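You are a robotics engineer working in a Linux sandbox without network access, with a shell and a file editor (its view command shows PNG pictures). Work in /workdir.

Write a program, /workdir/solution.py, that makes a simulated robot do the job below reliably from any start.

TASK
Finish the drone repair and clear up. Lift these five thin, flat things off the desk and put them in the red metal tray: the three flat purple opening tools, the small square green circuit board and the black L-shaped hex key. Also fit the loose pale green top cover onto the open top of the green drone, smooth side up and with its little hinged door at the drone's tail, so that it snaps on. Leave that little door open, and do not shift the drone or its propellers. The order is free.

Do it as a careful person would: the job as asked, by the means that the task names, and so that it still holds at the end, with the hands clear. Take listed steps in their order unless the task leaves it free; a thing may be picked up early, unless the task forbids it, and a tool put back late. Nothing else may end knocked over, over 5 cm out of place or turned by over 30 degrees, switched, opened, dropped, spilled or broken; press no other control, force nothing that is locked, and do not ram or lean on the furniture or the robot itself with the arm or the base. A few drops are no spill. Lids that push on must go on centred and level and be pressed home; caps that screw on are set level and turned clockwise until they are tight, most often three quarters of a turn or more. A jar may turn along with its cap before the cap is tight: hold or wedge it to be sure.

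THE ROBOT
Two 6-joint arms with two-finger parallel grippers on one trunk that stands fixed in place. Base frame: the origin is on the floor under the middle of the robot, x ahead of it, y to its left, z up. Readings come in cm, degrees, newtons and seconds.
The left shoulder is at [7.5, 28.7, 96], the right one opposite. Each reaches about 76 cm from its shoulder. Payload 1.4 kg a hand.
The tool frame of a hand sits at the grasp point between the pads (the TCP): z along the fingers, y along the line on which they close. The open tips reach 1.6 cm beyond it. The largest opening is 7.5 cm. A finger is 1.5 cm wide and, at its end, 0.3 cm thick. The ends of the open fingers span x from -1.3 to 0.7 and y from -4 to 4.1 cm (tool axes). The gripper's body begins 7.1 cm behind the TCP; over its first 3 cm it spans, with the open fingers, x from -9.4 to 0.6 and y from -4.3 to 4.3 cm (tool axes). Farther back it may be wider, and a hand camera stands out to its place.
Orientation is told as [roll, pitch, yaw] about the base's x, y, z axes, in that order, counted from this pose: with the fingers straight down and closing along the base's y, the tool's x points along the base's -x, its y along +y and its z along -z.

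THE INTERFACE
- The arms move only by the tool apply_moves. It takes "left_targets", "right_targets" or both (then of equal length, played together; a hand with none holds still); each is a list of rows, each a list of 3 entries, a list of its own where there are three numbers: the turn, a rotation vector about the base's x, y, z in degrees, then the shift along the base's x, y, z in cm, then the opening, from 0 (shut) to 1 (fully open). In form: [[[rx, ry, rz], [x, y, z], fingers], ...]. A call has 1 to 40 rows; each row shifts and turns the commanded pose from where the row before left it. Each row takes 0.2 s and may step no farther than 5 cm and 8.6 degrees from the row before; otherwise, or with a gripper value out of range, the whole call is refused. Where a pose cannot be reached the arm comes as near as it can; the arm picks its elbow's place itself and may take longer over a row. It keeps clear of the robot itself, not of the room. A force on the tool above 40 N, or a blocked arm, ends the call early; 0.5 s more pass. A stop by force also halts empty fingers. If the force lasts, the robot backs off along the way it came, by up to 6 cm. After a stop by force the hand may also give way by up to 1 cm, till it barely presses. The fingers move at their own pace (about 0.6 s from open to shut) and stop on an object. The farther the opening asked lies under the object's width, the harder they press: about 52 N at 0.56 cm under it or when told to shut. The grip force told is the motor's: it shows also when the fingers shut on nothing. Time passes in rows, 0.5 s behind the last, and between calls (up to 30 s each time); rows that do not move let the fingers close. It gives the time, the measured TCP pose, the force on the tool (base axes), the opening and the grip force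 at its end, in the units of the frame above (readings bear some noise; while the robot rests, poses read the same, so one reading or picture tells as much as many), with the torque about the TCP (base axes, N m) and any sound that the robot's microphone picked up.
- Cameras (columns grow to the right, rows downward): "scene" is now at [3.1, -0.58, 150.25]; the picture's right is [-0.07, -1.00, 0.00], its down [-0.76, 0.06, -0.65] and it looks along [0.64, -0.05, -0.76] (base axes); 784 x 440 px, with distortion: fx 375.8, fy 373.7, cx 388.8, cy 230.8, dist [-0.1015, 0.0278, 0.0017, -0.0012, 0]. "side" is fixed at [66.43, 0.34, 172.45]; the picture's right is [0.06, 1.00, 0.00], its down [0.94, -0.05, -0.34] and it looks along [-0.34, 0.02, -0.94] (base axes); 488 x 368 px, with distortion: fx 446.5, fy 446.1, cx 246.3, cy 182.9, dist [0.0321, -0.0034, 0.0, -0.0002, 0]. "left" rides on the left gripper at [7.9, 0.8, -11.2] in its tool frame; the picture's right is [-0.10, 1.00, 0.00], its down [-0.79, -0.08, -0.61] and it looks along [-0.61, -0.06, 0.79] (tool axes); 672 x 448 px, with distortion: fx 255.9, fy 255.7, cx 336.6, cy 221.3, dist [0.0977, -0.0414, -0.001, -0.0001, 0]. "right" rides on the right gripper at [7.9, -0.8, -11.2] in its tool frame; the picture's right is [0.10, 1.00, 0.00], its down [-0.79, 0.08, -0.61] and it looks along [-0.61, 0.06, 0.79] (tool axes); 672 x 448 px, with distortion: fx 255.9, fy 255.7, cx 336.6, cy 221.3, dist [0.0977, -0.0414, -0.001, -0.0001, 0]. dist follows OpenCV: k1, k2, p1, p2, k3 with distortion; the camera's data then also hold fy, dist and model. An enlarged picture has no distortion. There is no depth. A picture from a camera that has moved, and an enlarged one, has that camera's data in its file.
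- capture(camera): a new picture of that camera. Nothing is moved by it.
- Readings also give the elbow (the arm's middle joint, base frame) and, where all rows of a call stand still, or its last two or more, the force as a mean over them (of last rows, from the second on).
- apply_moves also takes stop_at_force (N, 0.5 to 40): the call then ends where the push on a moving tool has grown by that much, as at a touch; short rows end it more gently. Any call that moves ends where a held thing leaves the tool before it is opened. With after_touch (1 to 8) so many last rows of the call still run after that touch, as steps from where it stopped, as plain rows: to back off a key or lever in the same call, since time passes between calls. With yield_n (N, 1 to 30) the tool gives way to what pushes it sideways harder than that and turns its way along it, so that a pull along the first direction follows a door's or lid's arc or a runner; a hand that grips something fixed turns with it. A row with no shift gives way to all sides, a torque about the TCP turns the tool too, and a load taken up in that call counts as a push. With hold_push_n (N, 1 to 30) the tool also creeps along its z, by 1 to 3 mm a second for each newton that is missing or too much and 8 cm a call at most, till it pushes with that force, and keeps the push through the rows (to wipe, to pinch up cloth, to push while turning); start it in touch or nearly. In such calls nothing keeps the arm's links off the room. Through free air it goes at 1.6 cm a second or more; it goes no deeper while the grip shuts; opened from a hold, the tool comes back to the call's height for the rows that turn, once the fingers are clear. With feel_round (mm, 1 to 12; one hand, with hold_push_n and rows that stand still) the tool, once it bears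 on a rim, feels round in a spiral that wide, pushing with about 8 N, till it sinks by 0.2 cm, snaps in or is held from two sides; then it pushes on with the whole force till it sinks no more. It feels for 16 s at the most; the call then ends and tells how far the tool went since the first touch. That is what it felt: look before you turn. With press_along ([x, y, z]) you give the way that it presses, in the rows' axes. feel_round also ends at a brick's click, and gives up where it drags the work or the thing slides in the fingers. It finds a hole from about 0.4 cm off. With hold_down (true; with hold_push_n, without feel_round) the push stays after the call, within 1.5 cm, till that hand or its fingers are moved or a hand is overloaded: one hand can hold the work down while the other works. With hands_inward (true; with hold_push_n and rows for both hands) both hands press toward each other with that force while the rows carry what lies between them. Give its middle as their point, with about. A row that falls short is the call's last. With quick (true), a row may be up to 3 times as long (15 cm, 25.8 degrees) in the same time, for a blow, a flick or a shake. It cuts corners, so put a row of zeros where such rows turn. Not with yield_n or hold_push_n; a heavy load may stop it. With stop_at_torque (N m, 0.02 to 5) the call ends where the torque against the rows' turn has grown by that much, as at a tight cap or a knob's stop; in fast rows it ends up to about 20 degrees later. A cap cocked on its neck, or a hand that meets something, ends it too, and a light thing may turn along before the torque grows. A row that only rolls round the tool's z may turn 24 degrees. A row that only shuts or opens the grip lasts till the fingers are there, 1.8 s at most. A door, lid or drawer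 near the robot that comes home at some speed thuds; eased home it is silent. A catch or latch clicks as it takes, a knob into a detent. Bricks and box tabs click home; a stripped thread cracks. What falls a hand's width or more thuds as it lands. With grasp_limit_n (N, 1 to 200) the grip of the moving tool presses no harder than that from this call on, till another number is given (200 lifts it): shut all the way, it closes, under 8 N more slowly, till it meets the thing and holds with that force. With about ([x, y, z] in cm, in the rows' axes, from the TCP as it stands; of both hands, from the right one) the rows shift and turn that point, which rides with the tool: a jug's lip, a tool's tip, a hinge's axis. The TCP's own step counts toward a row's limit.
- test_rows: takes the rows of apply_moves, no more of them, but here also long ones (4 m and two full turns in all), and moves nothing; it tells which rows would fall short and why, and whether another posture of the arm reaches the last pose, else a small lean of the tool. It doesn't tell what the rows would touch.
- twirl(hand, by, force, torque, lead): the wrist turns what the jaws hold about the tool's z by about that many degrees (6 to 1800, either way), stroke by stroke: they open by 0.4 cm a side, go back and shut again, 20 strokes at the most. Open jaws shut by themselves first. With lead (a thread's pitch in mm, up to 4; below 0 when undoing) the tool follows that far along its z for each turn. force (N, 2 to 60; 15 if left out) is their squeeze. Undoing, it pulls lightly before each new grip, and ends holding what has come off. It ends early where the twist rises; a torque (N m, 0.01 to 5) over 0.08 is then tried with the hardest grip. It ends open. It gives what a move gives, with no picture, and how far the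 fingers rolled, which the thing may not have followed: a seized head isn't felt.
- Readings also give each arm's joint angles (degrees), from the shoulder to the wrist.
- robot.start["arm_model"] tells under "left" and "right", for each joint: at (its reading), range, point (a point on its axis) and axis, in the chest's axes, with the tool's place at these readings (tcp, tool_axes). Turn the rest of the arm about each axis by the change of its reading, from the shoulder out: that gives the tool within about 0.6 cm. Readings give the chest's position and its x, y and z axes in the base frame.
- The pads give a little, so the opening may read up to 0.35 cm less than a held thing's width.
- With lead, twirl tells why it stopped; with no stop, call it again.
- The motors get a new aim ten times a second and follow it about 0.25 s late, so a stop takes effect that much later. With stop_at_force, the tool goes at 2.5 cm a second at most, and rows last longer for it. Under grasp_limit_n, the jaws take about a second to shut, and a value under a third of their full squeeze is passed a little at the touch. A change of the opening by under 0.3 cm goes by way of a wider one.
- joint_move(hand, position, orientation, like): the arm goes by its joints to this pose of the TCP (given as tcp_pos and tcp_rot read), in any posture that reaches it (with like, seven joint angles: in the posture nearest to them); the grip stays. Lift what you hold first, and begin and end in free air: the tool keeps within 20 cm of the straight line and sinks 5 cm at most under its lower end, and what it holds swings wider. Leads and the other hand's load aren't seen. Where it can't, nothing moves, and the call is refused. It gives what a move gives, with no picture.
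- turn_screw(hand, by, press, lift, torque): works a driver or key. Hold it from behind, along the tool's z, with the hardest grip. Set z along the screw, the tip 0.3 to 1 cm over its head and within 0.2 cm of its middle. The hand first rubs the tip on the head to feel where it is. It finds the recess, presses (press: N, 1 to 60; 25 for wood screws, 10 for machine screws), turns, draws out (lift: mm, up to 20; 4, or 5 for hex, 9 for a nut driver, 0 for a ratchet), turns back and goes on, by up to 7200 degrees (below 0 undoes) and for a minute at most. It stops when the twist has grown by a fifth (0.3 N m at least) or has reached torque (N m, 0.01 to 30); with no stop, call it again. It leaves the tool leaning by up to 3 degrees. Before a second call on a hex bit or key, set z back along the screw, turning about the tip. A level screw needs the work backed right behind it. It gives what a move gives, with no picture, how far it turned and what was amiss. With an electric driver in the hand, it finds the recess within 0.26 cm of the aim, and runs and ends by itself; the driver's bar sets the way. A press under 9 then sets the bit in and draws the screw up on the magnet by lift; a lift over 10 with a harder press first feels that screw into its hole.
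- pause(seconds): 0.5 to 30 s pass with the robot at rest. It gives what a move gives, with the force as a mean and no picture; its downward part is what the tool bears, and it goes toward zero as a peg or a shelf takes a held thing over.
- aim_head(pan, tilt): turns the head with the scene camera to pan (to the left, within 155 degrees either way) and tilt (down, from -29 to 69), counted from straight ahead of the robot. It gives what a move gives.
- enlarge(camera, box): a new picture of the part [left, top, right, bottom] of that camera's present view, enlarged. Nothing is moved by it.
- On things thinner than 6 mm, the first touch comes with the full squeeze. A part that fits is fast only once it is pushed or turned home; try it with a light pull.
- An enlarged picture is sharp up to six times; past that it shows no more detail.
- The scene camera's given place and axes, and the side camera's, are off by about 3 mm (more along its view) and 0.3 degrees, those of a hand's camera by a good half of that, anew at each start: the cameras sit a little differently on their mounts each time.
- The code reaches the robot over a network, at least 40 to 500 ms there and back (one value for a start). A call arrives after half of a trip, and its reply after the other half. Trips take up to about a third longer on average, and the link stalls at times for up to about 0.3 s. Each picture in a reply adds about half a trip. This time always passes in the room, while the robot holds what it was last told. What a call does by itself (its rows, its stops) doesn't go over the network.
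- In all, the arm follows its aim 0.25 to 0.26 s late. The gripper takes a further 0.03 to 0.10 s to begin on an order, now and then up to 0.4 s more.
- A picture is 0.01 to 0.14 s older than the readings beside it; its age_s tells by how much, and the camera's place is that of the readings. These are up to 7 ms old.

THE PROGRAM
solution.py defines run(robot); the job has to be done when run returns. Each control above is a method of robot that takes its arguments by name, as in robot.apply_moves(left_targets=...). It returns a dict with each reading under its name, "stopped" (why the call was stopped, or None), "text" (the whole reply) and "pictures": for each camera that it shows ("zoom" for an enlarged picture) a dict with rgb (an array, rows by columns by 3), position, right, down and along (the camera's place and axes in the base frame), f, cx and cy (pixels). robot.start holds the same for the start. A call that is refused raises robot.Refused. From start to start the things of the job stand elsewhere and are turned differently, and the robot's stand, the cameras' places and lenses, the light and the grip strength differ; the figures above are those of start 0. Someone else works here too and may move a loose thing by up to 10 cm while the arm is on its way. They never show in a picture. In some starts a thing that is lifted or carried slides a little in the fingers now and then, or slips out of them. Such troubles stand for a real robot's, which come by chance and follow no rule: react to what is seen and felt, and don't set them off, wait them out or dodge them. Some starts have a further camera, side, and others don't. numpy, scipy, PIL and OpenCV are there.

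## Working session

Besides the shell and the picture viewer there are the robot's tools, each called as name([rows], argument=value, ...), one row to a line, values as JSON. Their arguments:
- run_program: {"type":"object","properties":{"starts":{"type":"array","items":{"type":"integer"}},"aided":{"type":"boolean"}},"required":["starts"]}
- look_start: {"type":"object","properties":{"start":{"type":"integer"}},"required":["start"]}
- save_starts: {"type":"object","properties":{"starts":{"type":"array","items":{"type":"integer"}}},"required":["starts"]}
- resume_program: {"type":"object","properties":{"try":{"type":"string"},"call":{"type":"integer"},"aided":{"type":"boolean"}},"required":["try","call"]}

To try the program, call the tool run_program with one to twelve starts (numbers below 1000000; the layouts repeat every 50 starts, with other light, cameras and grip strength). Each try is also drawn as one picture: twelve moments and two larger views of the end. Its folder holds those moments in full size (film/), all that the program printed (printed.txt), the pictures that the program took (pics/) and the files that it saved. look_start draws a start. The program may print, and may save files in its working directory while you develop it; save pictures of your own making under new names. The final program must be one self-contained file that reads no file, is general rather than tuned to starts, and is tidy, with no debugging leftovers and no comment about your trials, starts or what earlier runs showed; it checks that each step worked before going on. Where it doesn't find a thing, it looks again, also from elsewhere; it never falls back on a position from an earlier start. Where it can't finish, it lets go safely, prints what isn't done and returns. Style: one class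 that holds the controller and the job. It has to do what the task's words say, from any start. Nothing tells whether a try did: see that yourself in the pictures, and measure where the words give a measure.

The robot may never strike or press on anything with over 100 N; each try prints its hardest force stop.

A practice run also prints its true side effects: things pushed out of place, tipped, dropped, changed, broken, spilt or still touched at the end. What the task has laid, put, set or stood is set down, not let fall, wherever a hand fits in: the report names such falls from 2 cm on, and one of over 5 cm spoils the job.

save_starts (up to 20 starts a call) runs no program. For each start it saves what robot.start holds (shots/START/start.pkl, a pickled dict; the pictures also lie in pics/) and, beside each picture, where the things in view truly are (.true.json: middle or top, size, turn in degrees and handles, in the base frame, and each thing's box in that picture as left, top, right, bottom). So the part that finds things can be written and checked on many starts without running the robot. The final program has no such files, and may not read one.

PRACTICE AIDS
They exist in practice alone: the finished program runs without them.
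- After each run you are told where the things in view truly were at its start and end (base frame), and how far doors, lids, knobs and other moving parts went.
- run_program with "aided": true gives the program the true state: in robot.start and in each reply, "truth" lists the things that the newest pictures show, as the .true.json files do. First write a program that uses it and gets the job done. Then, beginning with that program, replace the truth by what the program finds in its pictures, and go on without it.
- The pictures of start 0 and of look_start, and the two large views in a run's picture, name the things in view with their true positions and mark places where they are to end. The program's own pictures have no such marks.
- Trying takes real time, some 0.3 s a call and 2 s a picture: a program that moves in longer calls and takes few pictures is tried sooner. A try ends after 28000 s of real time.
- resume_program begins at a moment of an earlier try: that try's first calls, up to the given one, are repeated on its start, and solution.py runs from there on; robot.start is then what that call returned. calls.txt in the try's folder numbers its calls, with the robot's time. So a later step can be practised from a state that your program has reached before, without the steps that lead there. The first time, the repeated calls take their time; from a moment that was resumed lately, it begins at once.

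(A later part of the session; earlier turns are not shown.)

run_program(starts=[61,63,64,65,66,68])

```text
start 61: the program ran to its end; ended at 406 s after 222 calls; force stops 0; side effects: none; picture: runs/045_start61/film.png
truly, at the start (base frame, cm): hex key middle [46.6, -29.1, 75.2], turned -172.0 degrees; red battery tray top [52.9, -7.7, 75.2], turned -64.0 degrees; wide opening wedge middle [51.9, -17.3, 75.2], turned 86.0 degrees; pry tool middle [60.7, -20.9, 75.2], turned -71.0 degrees; steel case opener middle [60.9, -27.6, 75.2], turned 154.0 degrees; spare motor board middle [50.7, -33.9, 75.1], turned 91.0 degrees; camera drone middle [47.7, 8.3, 77.0], turned -101.0 degrees; rear right motor middle [38.1, 0.6, 77.4], turned to 0.0 degrees (shut 0.0, open 360.0); rear right second propeller blade middle [37.4, -2.6, 78.0], turned to -0.0 degrees (shut 0.0, open 360.0); rear right first propeller blade middle [40.8, 0.1, 78.0], turned to 0.0 degrees (shut 0.0, open 360.0); rear right drone arm middle [39.7, 2.5, 76.5], turned to 0.0 degrees (shut 0.0, open 100.0); chipped propeller blade middle [39.0, 16.0, 78.1], turned to -0.0 degrees (shut 0.0, open 360.0); rear left first propeller blade middle [41.0, 15.9, 78.0], turned to 0.0 degrees (shut 0.0, open 360.0); rear left motor middle [40.6, 18.6, 77.4], turned to 0.0 degrees (shut 0.0, open 360.0); rear left drone arm middle [41.6, 16.5, 76.5], turned to 0.0 degrees (shut 0.0, open 100.0); front right motor middle [50.7, -1.0, 79.5], turned to 0.0 degrees (shut 0.0, open 360.0)
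truly, at the end (base frame, cm): hex key middle [54.1, -10.7, 75.4], turned -165.0 degrees; red battery tray top [52.9, -7.7, 75.2], turned -64.0 degrees; wide opening wedge middle [53.4, -8.0, 75.7], turned 20.0 degrees; pry tool middle [52.6, -3.3, 75.4], turned -75.0 degrees; steel case opener middle [54.2, -5.8, 76.1], turned 122.0 degrees; spare motor board middle [52.1, -5.9, 76.1], turned -87.0 degrees; camera drone middle [47.8, 8.2, 77.0], turned -101.0 degrees; chipped propeller blade middle [39.0, 16.0, 78.1], turned to 0.0 degrees (shut 0.0, open 360.0); rear left first propeller blade middle [41.0, 15.9, 78.0], turned to -0.0 degrees (shut 0.0, open 360.0); rear left drone arm middle [41.6, 16.4, 76.5], turned to 0.0 degrees (shut 0.0, open 100.0)
truly, parts that move: rear right motor turns from 0 (shut) to 360 (open) degrees: 0 at the start, 0 to 0 on the way, 0 at the end; rear right second propeller blade turns from 0 (shut) to 360 (open) degrees: -0 at the start, -0 to -0 on the way, -0 at the end; rear right first propeller blade turns from 0 (shut) to 360 (open) degrees: 0 at the start, 0 to 0 on the way, 0 at the end; rear right drone arm turns from 0 (shut) to 100 (open) degrees: 0 at the start, 0 to 0 on the way, 0 at the end; chipped propeller blade turns from 0 (shut) to 360 (open) degrees: -0 at the start, -0 to -0 on the way, 0 at the end; rear left first propeller blade turns from 0 (shut) to 360 (open) degrees: 0 at the start, 0 to 0 on the way, -0 at the end; rear left motor turns from 0 (shut) to 360 (open) degrees: 0 at the start, 0 to 0 on the way, -0 at the end; rear left drone arm turns from 0 (shut) to 100 (open) degrees: 0 at the start, 0 to 0 on the way, 0 at the end
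Done: the five things are in the tray and the cover is on the drone.
snapped True t 403.7 cpu 151

start 63: the program ran to its end; ended at 409 s after 227 calls; force stops 0; side effects: none; picture: runs/045_start63/film.png
truly, at the start (base frame, cm): hex key middle [38.3, -25.9, 75.2], turned -165.0 degrees; red battery tray top [44.3, -2.3, 75.2], turned 18.0 degrees; wide opening wedge middle [41.5, -17.1, 75.2], turned -99.0 degrees; pry tool middle [33.1, -16.7, 75.2], turned -175.0 degrees; steel case opener middle [49.9, -26.3, 75.2], turned 119.0 degrees; spare motor board middle [40.9, -37.1, 75.1], turned 121.0 degrees; camera drone middle [37.6, 14.9, 77.0], turned 170.0 degrees; front right first propeller blade middle [28.5, 9.3, 80.1], turned to -0.0 degrees (shut 0.0, open 360.0); front right second propeller blade middle [25.2, 11.7, 80.1], turned to -0.0 degrees (shut 0.0, open 360.0); front right motor middle [28.4, 11.8, 79.5], turned to 0.0 degrees (shut 0.0, open 360.0); front right drone arm middle [29.8, 12.1, 78.1], turned to 0.0 degrees (shut 0.0, open 100.0); drone camera middle [37.0, 8.4, 77.1], turned to 0.0 degrees (shut 0.0, open -85.0); front left second propeller blade middle [43.3, 11.1, 80.2], turned to 0.0 degrees (shut 0.0, open 360.0); front left first propeller blade middle [44.3, 10.9, 80.0], turned to 0.0 degrees (shut 0.0, open 360.0); front left motor middle [45.8, 9.3, 79.5], turned to -0.0 degrees (shut 0.0, open 360.0); front left drone arm middle [44.6, 10.0, 78.1], turned to 0.0 degrees (shut 0.0, open 100.0)
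truly, at the end (base frame, cm): hex key middle [45.1, -2.2, 75.4], turned -61.0 degrees; red battery tray top [44.3, -2.3, 75.2], turned 18.0 degrees; wide opening wedge middle [45.4, -1.4, 75.3], turned -158.0 degrees; pry tool middle [42.4, -4.0, 75.4], turned -156.0 degrees; steel case opener middle [44.1, -2.4, 75.8], turned 145.0 degrees; spare motor board middle [45.4, -3.2, 76.0], turned 104.0 degrees; camera drone middle [37.6, 15.0, 77.0], turned 170.0 degrees; rear right second propeller blade middle [26.5, 25.2, 78.0], turned to 0.0 degrees (shut 0.0, open 360.0); rear right first propeller blade middle [29.3, 21.8, 78.0], turned to 0.0 degrees (shut 0.0, open 360.0); rear right drone arm middle [31.7, 22.9, 76.5], turned to 0.0 degrees (shut 0.0, open 100.0); battery door middle [38.7, 21.1, 79.5], turned to 0.1 degrees (shut 75.0, open 0.0); chipped propeller blade middle [45.2, 23.8, 78.1], turned to 0.0 degrees (shut 0.0, open 360.0); front right second propeller blade middle [25.3, 11.7, 80.1], turned to -0.0 degrees (shut 0.0, open 360.0); drone power button middle [35.5, 16.8, 76.7], slid to -0.0 (shut 0.0, open 0.1); screw of the front right first propeller blade middle [28.7, 11.8, 80.2], turned 167.0 degrees; front right motor middle [28.4, 11.8, 79.5], turned to 0.1 degrees (shut 0.0, open 360.0)
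truly, parts that move: front right first propeller blade turns from 0 (shut) to 360 (open) degrees: -0 at the start, -0 to -0 on the way, -0 at the end; front right second propeller blade turns from 0 (shut) to 360 (open) degrees: -0 at the start, -0 to -0 on the way, -0 at the end; front right motor turns from 0 (shut) to 360 (open) degrees: 0 at the start, 0 to 0.1 on the way, 0.1 at the end; front right drone arm turns from 0 (shut) to 100 (open) degrees: 0 at the start, 0 to 0 on the way, 0 at the end; drone camera turns from 0 (shut) to -85 (open) degrees: 0 at the start, 0 to 0 on the way, 0 at the end; front left second propeller blade turns from 0 (shut) to 360 (open) degrees: 0 at the start, 0 to 0.2 on the way, 0.2 at the end; front left first propeller blade turns from 0 (shut) to 360 (open) degrees: 0 at the start, 0 to 0.2 on the way, 0.2 at the end; front left motor turns from 0 (shut) to 360 (open) degrees: -0 at the start, -0 to -0 on the way, 0 at the end
Done: the five things are in the tray and the cover is on the drone.
snapped True t 407.9 cpu 162

start 64: the program ran to its end; ended at 477 s after 250 calls; force stops 0; side effects: none; picture: runs/045_start64/film.png
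truly, at the start (base frame, cm): hex key middle [38.7, -32.1, 75.2], turned -13.0 degrees; red battery tray top [52.0, -6.9, 75.2], turned 76.0 degrees; wide opening wedge middle [38.2, -11.3, 75.2], turned -1.0 degrees; pry tool middle [50.2, -16.9, 75.2], turned 74.0 degrees; steel case opener middle [54.6, -27.5, 75.2], turned -110.0 degrees; spare motor board middle [52.7, -34.5, 75.1], turned -130.0 degrees; camera drone middle [42.8, 9.5, 77.0], turned 132.0 degrees; front right first propeller blade middle [32.2, 10.6, 80.1], turned to -0.0 degrees (shut 0.0, open 360.0); front right second propeller blade middle [31.1, 14.6, 80.1], turned to -0.0 degrees (shut 0.0, open 360.0); front right motor middle [33.7, 12.7, 79.5], turned to 0.0 degrees (shut 0.0, open 360.0); front right drone arm middle [35.0, 12.1, 78.1], turned to 0.0 degrees (shut 0.0, open 100.0); drone camera middle [38.4, 4.7, 77.1], turned to 0.0 degrees (shut 0.0, open -85.0); front left second propeller blade middle [45.1, 3.0, 80.2], turned to 0.0 degrees (shut 0.0, open 360.0); front left first propeller blade middle [45.6, 2.2, 80.0], turned to 0.0 degrees (shut 0.0, open 360.0); front left motor middle [45.9, 0.0, 79.5], turned to -0.0 degrees (shut 0.0, open 360.0); front left drone arm middle [45.4, 1.3, 78.1], turned to 0.0 degrees (shut 0.0, open 100.0)
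truly, at the end (base frame, cm): hex key middle [50.9, -9.3, 75.4], turned 142.0 degrees; red battery tray top [52.0, -6.9, 75.2], turned 76.0 degrees; wide opening wedge middle [51.0, -6.8, 75.8], turned -43.0 degrees; pry tool middle [53.5, -6.3, 75.7], turned 130.0 degrees; steel case opener middle [53.8, -8.5, 75.7], turned -52.0 degrees; spare motor board middle [51.3, -4.4, 75.7], turned -7.0 degrees; camera drone middle [43.0, 9.5, 77.0], turned 132.0 degrees; rear right second propeller blade middle [40.7, 24.3, 78.0], turned to 0.6 degrees (shut 0.0, open 360.0); front right second propeller blade middle [31.3, 14.6, 80.1], turned to 0.9 degrees (shut 0.0, open 360.0); screw of the rear right second propeller blade middle [42.1, 22.0, 78.1], turned 128.0 degrees; rear right first propeller blade middle [40.7, 20.0, 78.0], turned to -0.4 degrees (shut 0.0, open 360.0); screw of the rear right first propeller blade middle [42.9, 21.7, 78.1], turned 128.0 degrees; rear right motor middle [42.8, 21.8, 77.4], turned to -0.1 degrees (shut 0.0, open 360.0); screw of the front right second propeller blade middle [33.1, 12.7, 80.2], turned 128.0 degrees; screw of the front right first propeller blade middle [34.0, 12.6, 80.2], turned 128.0 degrees; front right motor middle [33.8, 12.8, 79.5], turned to 0.2 degrees (shut 0.0, open 360.0)
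truly, parts that move: front right first propeller blade turns from 0 (shut) to 360 (open) degrees: -0 at the start, -0 to -0 on the way, -0 at the end; front right second propeller blade turns from 0 (shut) to 360 (open) degrees: -0 at the start, -0 to 0.9 on the way, 0.9 at the end; front right motor turns from 0 (shut) to 360 (open) degrees: 0 at the start, 0 to 0.2 on the way, 0.2 at the end; front right drone arm turns from 0 (shut) to 100 (open) degrees: 0 at the start, 0 to 1.3 on the way, 0 at the end; drone camera turns from 0 (shut) to -85 (open) degrees: 0 at the start, 0 to 0 on the way, 0 at the end; front left second propeller blade turns from 0 (shut) to 360 (open) degrees: 0 at the start, 0 to 0.3 on the way, 0.1 at the end; front left first propeller blade turns from 0 (shut) to 360 (open) degrees: 0 at the start, 0 to 0.2 on the way, 0.1 at the end; front left motor turns from 0 (shut) to 360 (open) degrees: -0 at the start, -0 to -0 on the way, 0 at the end
Setback: the right arm stopped in row 4 (right hand): the held thing left the tool; the commanded pose is now the measured one
Done: the five things are in the tray and the cover is on the drone.
snapped True t 473.9 cpu 165

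start 65: the program ran to its end; ended at 454 s after 235 calls; force stops 0; side effects: none; picture: runs/045_start65/film.png
truly, at the start (base frame, cm): hex key middle [40.3, -19.3, 75.2], turned 17.0 degrees; red battery tray top [42.2, -2.2, 75.2], turned 97.0 degrees; wide opening wedge middle [49.2, -12.0, 75.2], turned -92.0 degrees; pry tool middle [51.1, -18.7, 75.2], turned 138.0 degrees; steel case opener middle [52.1, -25.2, 75.2], turned 62.0 degrees; spare motor board middle [41.5, -30.7, 75.1], turned -76.0 degrees; camera drone middle [44.5, 13.2, 77.0], turned 154.0 degrees; front right first propeller blade middle [34.3, 10.4, 80.1], turned to -0.0 degrees (shut 0.0, open 360.0); front right second propeller blade middle [31.8, 13.7, 80.1], turned to -0.0 degrees (shut 0.0, open 360.0); front right motor middle [34.8, 12.9, 79.5], turned to 0.0 degrees (shut 0.0, open 360.0); front right drone arm middle [36.3, 12.8, 78.1], turned to 0.0 degrees (shut 0.0, open 100.0); drone camera middle [42.2, 7.2, 77.1], turned to 0.0 degrees (shut 0.0, open -85.0); red battery tray middle [42.2, -2.2, 76.7], turned 97.0 degrees; front left second propeller blade middle [49.0, 8.1, 80.2], turned to 0.0 degrees (shut 0.0, open 360.0); front left first propeller blade middle [49.8, 7.5, 80.0], turned to 0.0 degrees (shut 0.0, open 360.0); rear right first propeller blade middle [38.5, 22.2, 78.0], turned to 0.0 degrees (shut 0.0, open 360.0)
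truly, at the end (base frame, cm): hex key middle [42.1, -3.8, 75.4], turned 149.0 degrees; red battery tray top [42.2, -2.2, 75.2], turned 97.0 degrees; wide opening wedge middle [42.1, -1.4, 75.9], turned -66.0 degrees; pry tool middle [41.8, -4.2, 75.7], turned 124.0 degrees; steel case opener middle [43.9, -3.9, 76.0], turned 135.0 degrees; spare motor board middle [39.6, -0.4, 75.8], turned 104.0 degrees; camera drone middle [44.5, 13.3, 77.0], turned 154.0 degrees; rear right second propeller blade middle [36.8, 26.2, 78.0], turned to 0.0 degrees (shut 0.0, open 360.0); screw of the rear right second propeller blade middle [39.0, 24.6, 78.1], turned 150.0 degrees; screw of the rear right first propeller blade middle [39.9, 24.6, 78.1], turned 150.0 degrees; rear right motor middle [39.7, 24.6, 77.4], turned to -0.0 degrees (shut 0.0, open 360.0); rear right first propeller blade middle [38.5, 22.2, 78.0], turned to -0.0 degrees (shut 0.0, open 360.0); rear right drone arm middle [41.1, 22.6, 76.5], turned to 0.0 degrees (shut 0.0, open 100.0); front right second propeller blade middle [31.8, 13.7, 80.1], turned to -0.0 degrees (shut 0.0, open 360.0); screw of the front right second propeller blade middle [34.1, 12.6, 80.2], turned 150.0 degrees; screw of the front right first propeller blade middle [35.1, 12.8, 80.2], turned 150.0 degrees
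truly, parts that move: front right first propeller blade turns from 0 (shut) to 360 (open) degrees: -0 at the start, -0 to -0 on the way, -0 at the end; front right second propeller blade turns from 0 (shut) to 360 (open) degrees: -0 at the start, -0 to -0 on the way, -0 at the end; front right motor turns from 0 (shut) to 360 (open) degrees: 0 at the start, 0 to 0 on the way, -0 at the end; front right drone arm turns from 0 (shut) to 100 (open) degrees: 0 at the start, 0 to 0 on the way, 0 at the end; drone camera turns from 0 (shut) to -85 (open) degrees: 0 at the start, 0 to 0 on the way, 0 at the end; front left second propeller blade turns from 0 (shut) to 360 (open) degrees: 0 at the start, 0 to 0.1 on the way, 0.1 at the end; front left first propeller blade turns from 0 (shut) to 360 (open) degrees: 0 at the start, 0 to 0.1 on the way, 0.1 at the end; rear right first propeller blade turns from 0 (shut) to 360 (open) degrees: 0 at the start, 0 to 0 on the way, -0 at the end
Setback: the right arm stopped in row 10 (right hand): the held thing left the tool; the commanded pose is now the measured one
Done: the five things are in the tray and the cover is on the drone.
snapped True t 452.0 cpu 176

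start 66: the program ran to its end; ended at 681 s after 378 calls; force stops 0; side effects: none; picture: runs/045_start66/film.png
truly, at the start (base frame, cm): hex key middle [34.0, -18.0, 75.2], turned 90.0 degrees; red battery tray top [41.5, -2.9, 75.2], turned 90.0 degrees; wide opening wedge middle [42.4, -16.8, 75.2], turned 178.0 degrees; pry tool middle [48.6, -14.0, 75.2], turned -28.0 degrees; steel case opener middle [49.7, -22.6, 75.2], turned -50.0 degrees; spare motor board middle [40.5, -35.2, 75.1], turned -78.0 degrees; camera drone middle [40.3, 12.0, 77.0], turned -152.0 degrees; front right second propeller blade middle [32.5, 2.0, 80.1], turned to -0.0 degrees (shut 0.0, open 360.0); front right motor middle [34.9, 4.0, 79.5], turned to 0.0 degrees (shut 0.0, open 360.0); front right first propeller blade middle [36.6, 2.0, 80.1], turned to -0.0 degrees (shut 0.0, open 360.0); front right drone arm middle [35.9, 5.1, 78.1], turned to 0.0 degrees (shut 0.0, open 100.0); rear right first propeller blade middle [29.6, 12.4, 78.0], turned to 0.0 degrees (shut 0.0, open 360.0); rear right second propeller blade middle [25.3, 13.4, 78.0], turned to -0.0 degrees (shut 0.0, open 360.0); rear right motor middle [28.4, 14.8, 77.4], turned to 0.0 degrees (shut 0.0, open 360.0); rear right drone arm middle [30.8, 14.7, 76.5], turned to 0.0 degrees (shut 0.0, open 100.0); drone camera middle [43.8, 6.6, 77.1], turned to 0.0 degrees (shut 0.0, open -85.0)
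truly, at the end (base frame, cm): hex key middle [41.8, -2.6, 75.4], turned -8.0 degrees; red battery tray top [41.5, -2.9, 75.2], turned 90.0 degrees; wide opening wedge middle [42.9, -4.3, 75.9], turned -130.0 degrees; pry tool middle [43.9, -2.1, 75.9], turned 154.0 degrees; steel case opener middle [43.0, -0.6, 75.3], turned -111.0 degrees; spare motor board middle [39.1, -3.5, 76.0], turned -156.0 degrees; camera drone middle [40.3, 12.2, 77.0], turned -153.0 degrees; chipped propeller blade middle [41.1, 23.9, 78.1], turned to 37.9 degrees (shut 0.0, open 360.0); rear left first propeller blade middle [41.4, 23.1, 78.0], turned to 8.1 degrees (shut 0.0, open 360.0); screw of the chipped propeller blade middle [43.7, 24.3, 78.2], turned 170.0 degrees; battery door middle [37.5, 17.7, 79.5], turned to 0.1 degrees (shut 75.0, open 0.0); rear right motor middle [28.4, 15.0, 77.4], turned to -0.1 degrees (shut 0.0, open 360.0); rear right second propeller blade middle [25.4, 13.6, 78.0], turned to 0.0 degrees (shut 0.0, open 360.0); rear left motor middle [44.1, 24.1, 77.4], turned to -33.6 degrees (shut 0.0, open 360.0); screw of the rear left first propeller blade middle [44.3, 23.5, 78.1], turned 170.0 degrees; rear right drone arm middle [30.8, 14.9, 76.5], turned to 0.0 degrees (shut 0.0, open 100.0)
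truly, parts that move: front right second propeller blade turns from 0 (shut) to 360 (open) degrees: -0 at the start, -0 to 0.6 on the way, 0.6 at the end; front right motor turns from 0 (shut) to 360 (open) degrees: 0 at the start, -0.1 to 0 on the way, -0 at the end; front right first propeller blade turns from 0 (shut) to 360 (open) degrees: -0 at the start, -0.1 to 0.1 on the way, -0.1 at the end; front right drone arm turns from 0 (shut) to 100 (open) degrees: 0 at the start, 0 to 0.1 on the way, 0 at the end; rear right first propeller blade turns from 0 (shut) to 360 (open) degrees: 0 at the start, 0 to 0.2 on the way, 0.2 at the end; rear right second propeller blade turns from 0 (shut) to 360 (open) degrees: -0 at the start, -0.7 to -0 on the way, 0 at the end; rear right motor turns from 0 (shut) to 360 (open) degrees: 0 at the start, -0.1 to 0 on the way, -0.1 at the end; rear right drone arm turns from 0 (shut) to 100 (open) degrees: 0 at the start, 0 to 0 on the way, 0 at the end
Setback: the right arm stopped in row 14 (right hand): the held thing left the tool; the commanded pose is now the measured one
Setback: the fingers missed the pry tool
Setback: the left arm stopped in row 10 (left hand): the held thing left the tool; the commanded pose is now the measured one
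Done: the five things are in the tray and the cover is on the drone.
snapped True t 680.6 cpu 255

start 68: the program ran to its end; ended at 643 s after 307 calls; force stops 0; side effects: none; picture: runs/045_start68/film.png
truly, at the start (base frame, cm): hex key middle [40.1, -18.3, 75.2], turned -88.0 degrees; red battery tray top [48.0, -1.5, 75.2], turned 15.0 degrees; wide opening wedge middle [47.1, -16.5, 75.2], turned -47.0 degrees; pry tool middle [57.7, -19.8, 75.2], turned 6.0 degrees; steel case opener middle [43.7, -28.3, 75.2], turned -73.0 degrees; spare motor board middle [52.4, -26.5, 75.1], turned 102.0 degrees; camera drone middle [43.3, 14.3, 77.0], turned 2.0 degrees; rear left motor middle [34.8, 5.0, 77.4], turned to 0.0 degrees (shut 0.0, open 360.0); rear left first propeller blade middle [37.4, 6.0, 78.0], turned to 0.0 degrees (shut 0.0, open 360.0); chipped propeller blade middle [37.7, 4.0, 78.1], turned to -0.0 degrees (shut 0.0, open 360.0); rear left drone arm middle [36.7, 6.4, 76.5], turned to 0.0 degrees (shut 0.0, open 100.0); front left first propeller blade middle [35.9, 16.8, 80.0], turned to 0.0 degrees (shut 0.0, open 360.0); front left second propeller blade middle [36.8, 16.7, 80.2], turned to 0.0 degrees (shut 0.0, open 360.0); front left motor middle [34.0, 17.9, 79.5], turned to -0.0 degrees (shut 0.0, open 360.0); front left drone arm middle [35.4, 17.5, 78.1], turned to 0.0 degrees (shut 0.0, open 100.0); drone camera middle [42.5, 20.7, 77.1], turned to 0.0 degrees (shut 0.0, open -85.0)
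truly, at the end (base frame, cm): hex key middle [49.9, -1.3, 75.4], turned -77.0 degrees; red battery tray top [48.0, -1.5, 75.2], turned 15.0 degrees; wide opening wedge middle [46.6, -2.7, 75.3], turned -164.0 degrees; pry tool middle [48.2, 2.5, 75.8], turned -107.0 degrees; steel case opener middle [49.1, -2.0, 75.9], turned 63.0 degrees; spare motor board middle [47.5, -2.7, 76.0], turned 107.0 degrees; camera drone middle [43.4, 14.5, 77.0], turned 2.0 degrees; screw of the front left first propeller blade middle [33.7, 18.3, 80.1], turned -1.0 degrees; screw of the front left second propeller blade middle [34.7, 18.5, 80.3], turned -1.0 degrees; front left motor middle [34.2, 18.1, 79.5], turned to -0.0 degrees (shut 0.0, open 360.0); front left first propeller blade middle [36.0, 17.0, 80.0], turned to 0.7 degrees (shut 0.0, open 360.0); front left drone arm middle [35.5, 17.7, 78.1], turned to 0.0 degrees (shut 0.0, open 100.0); front left second propeller blade middle [37.0, 16.9, 80.2], turned to 0.8 degrees (shut 0.0, open 360.0); drone camera middle [42.6, 20.9, 77.1], turned to 0.0 degrees (shut 0.0, open -85.0); drone top cover middle [43.0, 15.2, 79.0], turned 3.0 degrees; front right first propeller blade middle [51.1, 21.9, 80.1], turned to -0.7 degrees (shut 0.0, open 360.0)
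truly, parts that move: rear left motor turns from 0 (shut) to 360 (open) degrees: 0 at the start, 0 to 0 on the way, 0 at the end; rear left first propeller blade turns from 0 (shut) to 360 (open) degrees: 0 at the start, 0 to 0 on the way, 0 at the end; chipped propeller blade turns from 0 (shut) to 360 (open) degrees: -0 at the start, -0 to 0.1 on the way, 0.1 at the end; rear left drone arm turns from 0 (shut) to 100 (open) degrees: 0 at the start, 0 to 0 on the way, 0 at the end; front left first propeller blade turns from 0 (shut) to 360 (open) degrees: 0 at the start, 0 to 0.7 on the way, 0.7 at the end; front left second propeller blade turns from 0 (shut) to 360 (open) degrees: 0 at the start, 0 to 0.8 on the way, 0.8 at the end; front left motor turns from 0 (shut) to 360 (open) degrees: -0 at the start, -0 to -0 on the way, -0 at the end; front left drone arm turns from 0 (shut) to 100 (open) degrees: 0 at the start, 0 to 0 on the way, 0 at the end
Setback: the right arm stopped in row 1 (right hand): the held thing left the tool; the commanded pose is now the measured one
Setback: the right arm stopped in row 1 (right hand): the held thing left the tool; the commanded pose is now the measured one
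Done: the five things are in the tray and the cover is on the drone.
snapped True t 639.4 cpu 215
```

```bash
cd /workdir && ls runs | tail -12 && wc -l src/*.py solution.py && cat runs/045_start66/log.txt | cut -c1-220 | tail -80
```

```text
044_start102
044_start103
044_start58
044_start59
044_start60
044_start76
045_start61
045_start63
045_start64
045_start65
045_start66
045_start68
    83 src/a_head.py
   143 src/b_cam.py
   252 src/c_shapes.py
    89 src/d_things.py
    90 src/e_arm.py
   268 src/f_plan.py
   734 src/g_job.py
  1695 solution.py
  3354 total
 346 L36 spot pry tool 0.96 [46.53 -12.91 75.00 | 0.0 0.0 169.7]
 346 L36 plan pry tool right 46.75 -12.95 75.06 h-10 t10 s0 op2.5 cost 1.1/3.6 -> 44.53 -1.98 75.76 h-45 t10 s0
 354 L37 spot pry tool 0.96 [46.48 -12.95 75.00 | 0.0 0.0 169.6]
 363 L38 spot pry tool 0.96 [46.44 -12.96 75.00 | 0.0 0.0 169.2]
 370 L38 touch pry tool [46.42 -12.91 76.62 | 179.8 10.2 169.1] F [-6.1, -1.7, 7.4]
 372 L38 shut pry tool 0.00 [47.17 -12.53 77.05 | 178.8 11.4 169.0] F [-1.8, -0.1, 8.0]
 372 L38 SETBACK the fingers missed the pry tool
 380 L38 stock tray 0.78 [42.11 -2.39 75.02 | -0.0 -0.5 0.2]
 380 L38 stock drone 0.95 [40.99 12.56 75.01 | 0.1 -0.0 -59.8]
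 380 L38 stock pry tool 0.95 [46.77 -13.28 75.00 | 0.0 0.0 170.5]
 380 L38 stock cover 0.87 [42.70 30.96 75.00 | -0.0 0.0 -87.8]
 398 L40 drone 0.78 [40.93 12.64 75.13 | -0.3 0.2 -59.9]
 398 L40 plan cover left SLIDE 43.03 32.82 75.00 h-88 t-0 s0 by [1.66 5.77 0.  ]
 407 L41 spot cover 0.88 [42.72 31.05 75.17 | -0.3 0.2 -87.9]
 415 L42 spot cover 0.85 [42.71 31.07 75.10 | -0.4 0.4 -88.0]
 430 L43 spot cover 0.86 [44.23 36.69 75.15 | -0.8 0.2 -88.3]
 437 L44 drone 0.69 [40.92 12.66 75.12 | -0.1 0.3 -59.6]
 437 L44 plan cover left 44.59 38.16 75.22 h-88 t30 s0 op7.2 cost 2.4/6.4 -> 40.93 13.34 78.45 h-60 t32 s-1
 444 L45 spot cover 0.91 [44.23 36.71 75.10 | -0.7 0.2 -88.3]
 451 L46 spot cover 0.99 [44.22 36.73 75.06 | -0.5 -0.1 -88.4]
 458 L46 touch cover [44.71 39.12 76.47 | 179.6 29.7 91.8] F [-3.5, -1.4, 7.5]
 460 L46 shut cover 5.27 [44.65 39.09 76.47 | 179.8 30.1 92.3] F [1.9, 1.4, 7.1]
 460 L47 hold cover 0.86 [-0.49 -0.31 -0.25 | -0.1 -0.7 0.3]
 463 L48 hold cover 0.86 [0.03 0.03 -0.02 | 0.0 -0.1 0.1]
 468 L48 EVENT None stopped in row 10 (left hand): the held thing left the tool; the commanded pose is now the measured one 43.04 25.58 83.15 h-75 t25 s1
 468 L48 SETBACK the left arm stopped in row 10 (left hand): the held thing left the tool; the commanded pose is now the measured one
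 473 L48 stock tray 0.78 [42.11 -2.38 75.02 | -0.0 -0.5 0.1]
 473 L48 stock pry tool 0.95 [46.80 -13.28 75.00 | 0.0 0.0 170.5]
 473 L48 stock cover 0.78 [48.60 23.69 76.06 | -0.0 10.7 -2.8]
 492 L49 examined 0.78 [48.63 23.69 76.03 | -0.1 10.6 -2.5] [-6.68 12.34 -1.79 | 2.6 11.0 57.6]
 492 L49 plan cover left 47.17 24.15 76.36 h-3 t-1 s-0 op7.2 cost 1.1/2.0 -> 44.58 38.26 75.06 h-88 t10 s-0
 498 L50 spot cover 0.86 [48.56 23.68 76.15 | -1.0 11.9 -2.2]
 506 L51 spot cover 0.74 [48.53 23.68 76.16 | -0.9 12.3 -2.2]
 511 L51 touch cover [47.00 24.21 78.01 | -179.8 -0.8 177.7] F [0.2, -0.4, 0.6]
 512 L51 shut cover 5.32 [46.99 24.24 77.89 | -179.8 -0.6 177.9] F [-1.2, 0.2, 0.7]
 512 L52 hold cover 0.75 [-0.12 -0.22 0.31 | -0.4 -0.8 0.9]
 515 L53 hold cover 0.77 [0.01 -0.00 0.04 | 0.1 -0.1 -0.1]
 515 L53 lifted 0.13 1.00
 518 L54 hold cover 0.75 [0.08 -0.05 0.14 | 0.7 -1.9 -0.7]
 538 L56 drone 0.72 [40.88 12.65 75.14 | -0.5 0.6 -59.3]
 538 L56 plan cover left 44.58 38.19 75.22 h-88 t30 s0 op7.2 cost 3.4/7.4 -> 40.92 13.33 78.63 h-58 t32 s-2
 545 L57 spot cover 0.93 [44.32 36.75 75.11 | -0.7 0.2 -87.4]
 552 L58 spot cover 0.99 [44.32 36.76 75.06 | -0.6 -0.2 -87.4]
 559 L58 touch cover [44.56 39.07 76.44 | 179.9 29.8 92.6] F [-3.1, -0.2, 8.3]
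 561 L58 shut cover 5.29 [44.66 39.03 76.45 | 179.9 30.3 93.0] F [-2.1, 0.0, 6.8]
 561 L59 hold cover 0.91 [-0.28 -0.29 -0.01 | -1.8 -2.5 -1.2]
 564 L60 hold cover 0.91 [0.02 -0.03 -0.03 | 0.2 -0.1 0.0]
 570 L61 hold cover 0.79 [0.00 0.05 0.02 | 0.1 -0.0 0.0]
 570 L61 arms 0.65
 576 L62 hold cover 0.82 [-0.00 -0.06 0.03 | -0.1 0.0 0.1]
 576 L62 arms 0.67
 591 L63 seated 0.69 False [-0.02 0.10 0.04 | -1.2 1.7 -0.3]
 603 L63 down False [ 0.08 -0.   -0.09]
 604 L63 down False [ 0.03  0.02 -0.25]
 605 L63 down False [ 0.09 -0.03 -0.51]
 606 L63 down False [ 0.12  0.01 -0.67]
 607 L63 down False [ 0.01 -0.07 -0.06]
 608 L63 EVENT snap None 41.51 12.00 79.36 h-27 t1 s-0
 608 L63 down True [ 0.02 -0.04 -0.11]
 612 L64 seated 0.63 True [-0.00 0.13 0.06 | 0.5 0.0 -0.3]
 612 L64 plan pry tool right 46.71 -13.26 75.00 h-9 t-0 s0 op2.5 cost 1.0/4.5 -> 44.52 -2.69 76.90 h60 t10 s0
 627 L65 spot pry tool 0.96 [46.76 -13.30 75.00 | 0.0 0.0 170.4]
 636 L66 spot pry tool 0.98 [46.77 -13.34 75.00 | 0.0 0.0 169.7]
 642 L66 touch pry tool [46.67 -13.19 76.56 | 179.8 0.2 169.8] F [-4.6, -1.3, 6.8]
 644 L66 shut pry tool 0.78 [46.78 -13.13 76.56 | 179.6 0.4 169.8] F [-0.8, -0.6, 6.6]
 644 L67 hold pry tool 0.95 [-0.01 0.03 0.00 | -0.0 -0.0 0.6]
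 647 L68 hold pry tool 0.94 [0.19 -0.09 0.00 | -0.0 -0.0 0.5]
 654 L69 hold pry tool 0.94 [0.03 0.14 0.01 | 0.1 0.0 -0.7]
 654 L69 tray 0.81 [-0.06 0.09 0.01 | 0.2 0.1 0.3]
 654 L69 berth 3.16 [44.78 -2.23 78.47 | -180.0 10.0 -120.0]
 658 L69 gently [44.87 -2.20 79.75 | 0.1 10.0 -119.4]
 661 L70 hold pry tool -0.00 [0.00 0.00 0.00 | 0.0 0.0 0.0]
 661 L70 tray 0.76 [-0.04 -0.14 0.07 | 0.2 0.0 -0.6]
 672 L71 in tray pry tool 0.72 [2.53 0.27 -1.04 | 9.6 2.9 -108.9]
 681 L71 stock tray 0.78 [42.11 -2.38 75.02 | -0.0 -0.5 0.1]
 681 L71 stock hex key 0.43 [23.93 49.81 75.00 | 0.0 0.0 -17.6]
 681 L71 stock board 0.43 [49.88 11.76 75.00 | 0.0 0.0 114.3]
 681 L71 stock case opener 0.19 [61.40 7.00 75.00 | 0.0 0.0 0.0]
 681 L71 stock wedge 0 None
 681 L71 stock pry tool 0 None
```

```bash
cd /workdir && grep -h "touch\|shut" runs/045*/log.txt | cut -c1-200 | head -90
```

```text
  55 L03 touch hex key [46.89 -27.23 76.39 | -179.9 9.6 -173.4] F [-3.4, -0.5, 7.5]
  57 L03 shut hex key 0.45 [47.00 -27.20 76.40 | -180.0 9.8 -173.4] F [-0.5, -1.5, 7.9]
 128 L12 touch wedge [48.17 -17.16 76.37 | 180.0 10.0 171.9] F [0.4, 0.7, 6.1]
 129 L12 shut wedge 1.57 [48.21 -17.12 76.39 | 179.9 10.2 171.8] F [2.7, 2.4, 6.7]
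 180 L19 touch pry tool [60.51 -20.83 76.38 | 179.7 30.3 -156.4] F [-2.0, 0.4, 6.3]
 182 L19 shut pry tool 0.75 [60.80 -20.74 76.39 | 179.9 31.4 -156.2] F [-1.4, 0.6, 4.9]
 232 L26 touch case opener [60.28 -28.45 76.31 | 179.3 39.8 -118.0] F [-1.4, -0.4, 6.0]
 234 L26 shut case opener 2.07 [60.63 -28.48 76.30 | 179.9 40.6 -117.9] F [-5.6, 0.1, 5.2]
 288 L33 touch board [51.02 -33.37 76.41 | 179.4 10.1 90.0] F [0.4, -0.2, 6.5]
 290 L33 shut board 4.69 [50.96 -33.30 76.38 | 179.7 10.0 90.6] F [-8.5, 0.6, 6.8]
 360 L42 touch cover [52.21 27.45 76.57 | -179.4 30.0 92.5] F [-0.7, 1.6, 7.6]
 362 L42 shut cover 5.33 [52.51 27.50 76.55 | 179.8 30.3 92.3] F [4.4, 2.3, 7.3]
  58 L03 touch hex key [37.08 -25.01 76.91 | 179.8 -0.3 -165.9] F [-2.2, 1.2, 12.3]
  60 L03 shut hex key 0.48 [37.17 -24.98 76.90 | 179.8 -0.1 -165.9] F [-0.4, 0.5, 12.9]
 112 L10 touch wedge [39.09 -16.74 76.87 | 179.9 0.0 166.4] F [-3.8, -1.5, 10.5]
 114 L10 shut wedge 1.60 [39.14 -16.79 76.88 | 179.9 0.1 166.3] F [-2.4, -0.1, 10.5]
 167 L17 touch pry tool [33.40 -16.99 76.92 | -179.9 -0.1 -80.1] F [-2.0, -1.4, 14.7]
 169 L17 shut pry tool 0.81 [33.13 -17.09 76.94 | 179.7 -0.8 -80.5] F [-2.4, 0.4, 13.9]
 219 L24 touch case opener [49.77 -27.01 76.93 | -179.8 10.5 -152.6] F [-1.9, -0.7, 9.9]
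 221 L24 shut case opener 2.04 [49.80 -26.89 76.95 | 179.8 10.5 -152.6] F [-1.4, 0.9, 9.3]
 267 L31 touch board [41.15 -37.55 76.99 | -179.7 -0.0 -148.6] F [-3.5, -1.3, 11.5]
 269 L31 shut board 4.32 [41.14 -37.45 76.98 | -180.0 -0.2 -148.3] F [-1.2, 0.2, 11.2]
 366 L44 touch cover [41.36 36.77 76.75 | 179.9 -0.1 -85.0] F [-3.0, -1.2, 11.5]
 368 L44 shut cover 5.40 [41.37 36.76 76.75 | 179.9 -0.3 -85.1] F [-3.7, 0.7, 10.3]
  61 L03 touch hex key [38.71 -33.89 76.30 | 179.9 -0.1 167.0] F [-4.4, 0.9, 9.3]
  63 L03 shut hex key 0.52 [38.79 -33.97 76.31 | 179.9 -0.3 166.9] F [-1.4, -0.1, 8.6]
 125 L10 touch wedge [37.87 -14.27 76.44 | 179.7 9.8 -95.6] F [-5.0, -2.3, 9.8]
 127 L10 shut wedge 1.57 [37.94 -14.24 76.49 | 179.8 10.0 -95.8] F [-2.6, 0.4, 9.4]
 185 L13 touch wedge [38.35 -13.89 76.40 | -179.4 0.3 -99.8] F [0.8, -0.3, 8.7]
 186 L13 shut wedge 1.66 [38.02 -13.93 76.38 | 179.9 0.1 -99.8] F [-1.2, -0.6, 8.5]
 247 L20 touch pry tool [49.85 -17.01 76.40 | -179.9 9.9 168.6] F [-3.7, -0.9, 6.4]
 249 L20 shut pry tool 0.83 [49.95 -16.95 76.38 | -180.0 10.1 168.7] F [1.2, 0.4, 7.6]
 303 L27 touch case opener [54.77 -27.44 76.52 | -179.8 20.0 158.3] F [-3.0, -1.1, 7.0]
 304 L27 shut case opener 2.03 [55.15 -27.39 76.52 | 179.9 20.8 158.0] F [-1.6, -0.5, 5.9]
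 356 L34 touch board [52.47 -34.52 76.36 | 179.9 9.9 140.9] F [-0.5, 0.2, 5.9]
 358 L34 shut board 4.29 [52.52 -34.53 76.36 | -179.9 10.1 141.0] F [-2.2, 0.1, 6.5]
 424 L43 touch cover [47.25 26.38 76.46 | -179.8 0.1 -87.6] F [-2.5, 0.4, 8.8]
 426 L43 shut cover 5.40 [47.16 26.41 76.45 | 179.9 -0.1 -87.6] F [-2.1, 0.6, 7.5]
  58 L03 touch hex key [41.45 -20.18 76.58 | -179.8 -0.6 -163.0] F [-2.4, -0.5, 8.6]
  61 L03 shut hex key 0.51 [41.55 -20.12 76.57 | -179.8 -0.5 -163.0] F [-3.6, -0.1, 8.0]
 114 L10 touch wedge [46.60 -11.40 76.55 | -180.0 -0.2 174.2] F [-2.9, -0.8, 7.2]
 116 L10 shut wedge 1.64 [46.56 -11.40 76.54 | -179.9 -0.2 174.3] F [-6.5, -2.8, 8.0]
 168 L17 touch pry tool [51.19 -18.28 76.68 | 179.9 9.7 -126.5] F [-1.0, -1.2, 6.5]
 169 L17 shut pry tool 0.75 [51.29 -18.21 76.69 | -179.8 9.8 -126.6] F [-3.4, -0.9, 6.6]
 230 L21 touch pry tool [46.91 -9.70 76.55 | -179.9 -0.4 171.3] F [-2.5, -0.7, 7.7]
 232 L21 shut pry tool 0.80 [46.92 -9.78 76.56 | -179.9 -0.5 171.3] F [-2.8, -1.5, 6.1]
 285 L28 touch case opener [51.88 -24.32 76.69 | -179.9 10.1 152.1] F [3.4, -0.1, 7.6]
 287 L28 shut case opener 2.05 [51.91 -24.43 76.68 | -179.8 10.4 152.1] F [-3.6, -0.2, 7.4]
 339 L35 touch board [41.90 -30.54 76.59 | -179.9 -0.1 -75.7] F [-1.1, 1.4, 11.4]
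 341 L35 shut board 4.69 [42.20 -30.75 76.60 | -179.4 -1.2 -75.9] F [-2.4, 1.0, 9.7]
 407 L44 touch cover [47.34 32.15 76.50 | -179.4 -0.3 -86.9] F [-1.0, 1.0, 8.9]
 410 L44 shut cover 5.42 [47.19 32.04 76.48 | -180.0 -0.7 -87.0] F [-0.1, 0.1, 9.2]
  62 L03 touch hex key [35.82 -16.84 76.53 | 180.0 -0.2 -90.1] F [-2.9, -1.7, 12.0]
  64 L03 shut hex key 0.51 [35.72 -16.88 76.53 | 179.7 -0.7 -90.2] F [-1.1, -0.2, 10.9]
 118 L10 touch wedge [43.10 -13.68 76.57 | -180.0 -0.1 84.0] F [-2.3, -1.0, 9.1]
 120 L10 shut wedge 1.64 [43.32 -13.59 76.58 | 179.7 -0.7 84.1] F [-2.9, -1.7, 8.7]
 169 L17 touch pry tool [48.96 -13.72 76.68 | 179.9 10.1 -113.0] F [-2.3, -1.5, 6.7]
 171 L17 shut pry tool 0.70 [48.85 -13.63 76.68 | 179.6 10.0 -113.0] F [-1.3, 0.9, 7.0]
 228 L21 touch case opener [50.98 -21.91 76.72 | -179.8 10.3 -143.9] F [5.5, 2.0, 5.6]
 230 L21 shut case opener 2.03 [51.16 -21.70 76.67 | 179.9 11.1 -144.1] F [3.4, 1.7, 6.3]
 279 L28 touch board [41.06 -34.95 76.54 | -180.0 0.1 -167.2] F [0.0, -1.1, 9.3]
 281 L28 shut board 4.31 [41.06 -34.81 76.51 | 179.7 0.2 -167.5] F [0.1, 0.6, 9.9]
 370 L38 touch pry tool [46.42 -12.91 76.62 | 179.8 10.2 169.1] F [-6.1, -1.7, 7.4]
 372 L38 shut pry tool 0.00 [47.17 -12.53 77.05 | 178.8 11.4 169.0] F [-1.8, -0.1, 8.0]
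 458 L46 touch cover [44.71 39.12 76.47 | 179.6 29.7 91.8] F [-3.5, -1.4, 7.5]
 460 L46 shut cover 5.27 [44.65 39.09 76.47 | 179.8 30.1 92.3] F [1.9, 1.4, 7.1]
 511 L51 touch cover [47.00 24.21 78.01 | -179.8 -0.8 177.7] F [0.2, -0.4, 0.6]
 512 L51 shut cover 5.32 [46.99 24.24 77.89 | -179.8 -0.6 177.9] F [-1.2, 0.2, 0.7]
 559 L58 touch cover [44.56 39.07 76.44 | 179.9 29.8 92.6] F [-3.1, -0.2, 8.3]
 561 L58 shut cover 5.29 [44.66 39.03 76.45 | 179.9 30.3 93.0] F [-2.1, 0.0, 6.8]
 642 L66 touch pry tool [46.67 -13.19 76.56 | 179.8 0.2 169.8] F [-4.6, -1.3, 6.8]
 644 L66 shut pry tool 0.78 [46.78 -13.13 76.56 | 179.6 0.4 169.8] F [-0.8, -0.6, 6.6]
  69 L03 touch hex key [38.54 -19.25 76.45 | -180.0 -0.4 91.9] F [0.2, -0.9, 10.9]
  72 L03 shut hex key 0.49 [38.48 -19.28 76.46 | -180.0 -0.6 91.9] F [-0.1, 0.1, 11.1]
 135 L10 touch wedge [44.82 -18.33 76.49 | -179.8 0.1 -142.5] F [-3.5, -1.2, 5.9]
 137 L10 shut wedge 1.62 [44.94 -18.37 76.45 | -179.7 0.2 -142.5] F [-1.0, 0.2, 9.0]
 197 L17 touch case opener [43.93 -28.10 76.44 | -179.8 0.2 -165.1] F [-1.3, 0.4, 6.6]
 199 L17 shut case opener 2.05 [43.99 -28.15 76.44 | -179.6 0.4 -165.1] F [-1.9, 0.3, 6.9]
 263 L24 touch board [52.23 -26.74 76.57 | -179.8 10.5 -168.1] F [4.3, 1.1, 8.2]
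 265 L24 shut board 4.30 [52.61 -26.78 76.54 | -179.6 11.4 -168.0] F [-6.5, 0.1, 6.1]
 358 L34 touch pry tool [51.87 -19.73 76.63 | 179.9 -15.1 101.3] F [-6.0, -0.6, 6.5]
 360 L34 shut pry tool 0.81 [51.79 -19.66 76.65 | -180.0 -15.4 101.3] F [3.2, -1.4, 6.4]
 419 L38 touch pry tool [51.79 -20.87 76.54 | -179.8 10.0 -134.9] F [4.6, 0.9, 6.7]
 520 L46 touch cover [45.72 33.25 76.55 | -179.3 0.2 -85.9] F [-3.0, 0.1, 6.5]
 522 L46 shut cover 5.40 [45.55 33.21 76.51 | -179.7 -0.0 -86.1] F [-2.3, 0.5, 7.2]
 595 L53 touch pry tool [51.41 -21.25 76.45 | 179.6 19.5 -134.4] F [-0.4, 0.5, 8.3]
 597 L53 shut pry tool 0.76 [51.78 -21.35 76.45 | -179.6 20.1 -134.1] F [0.9, 0.0, 7.0]
```

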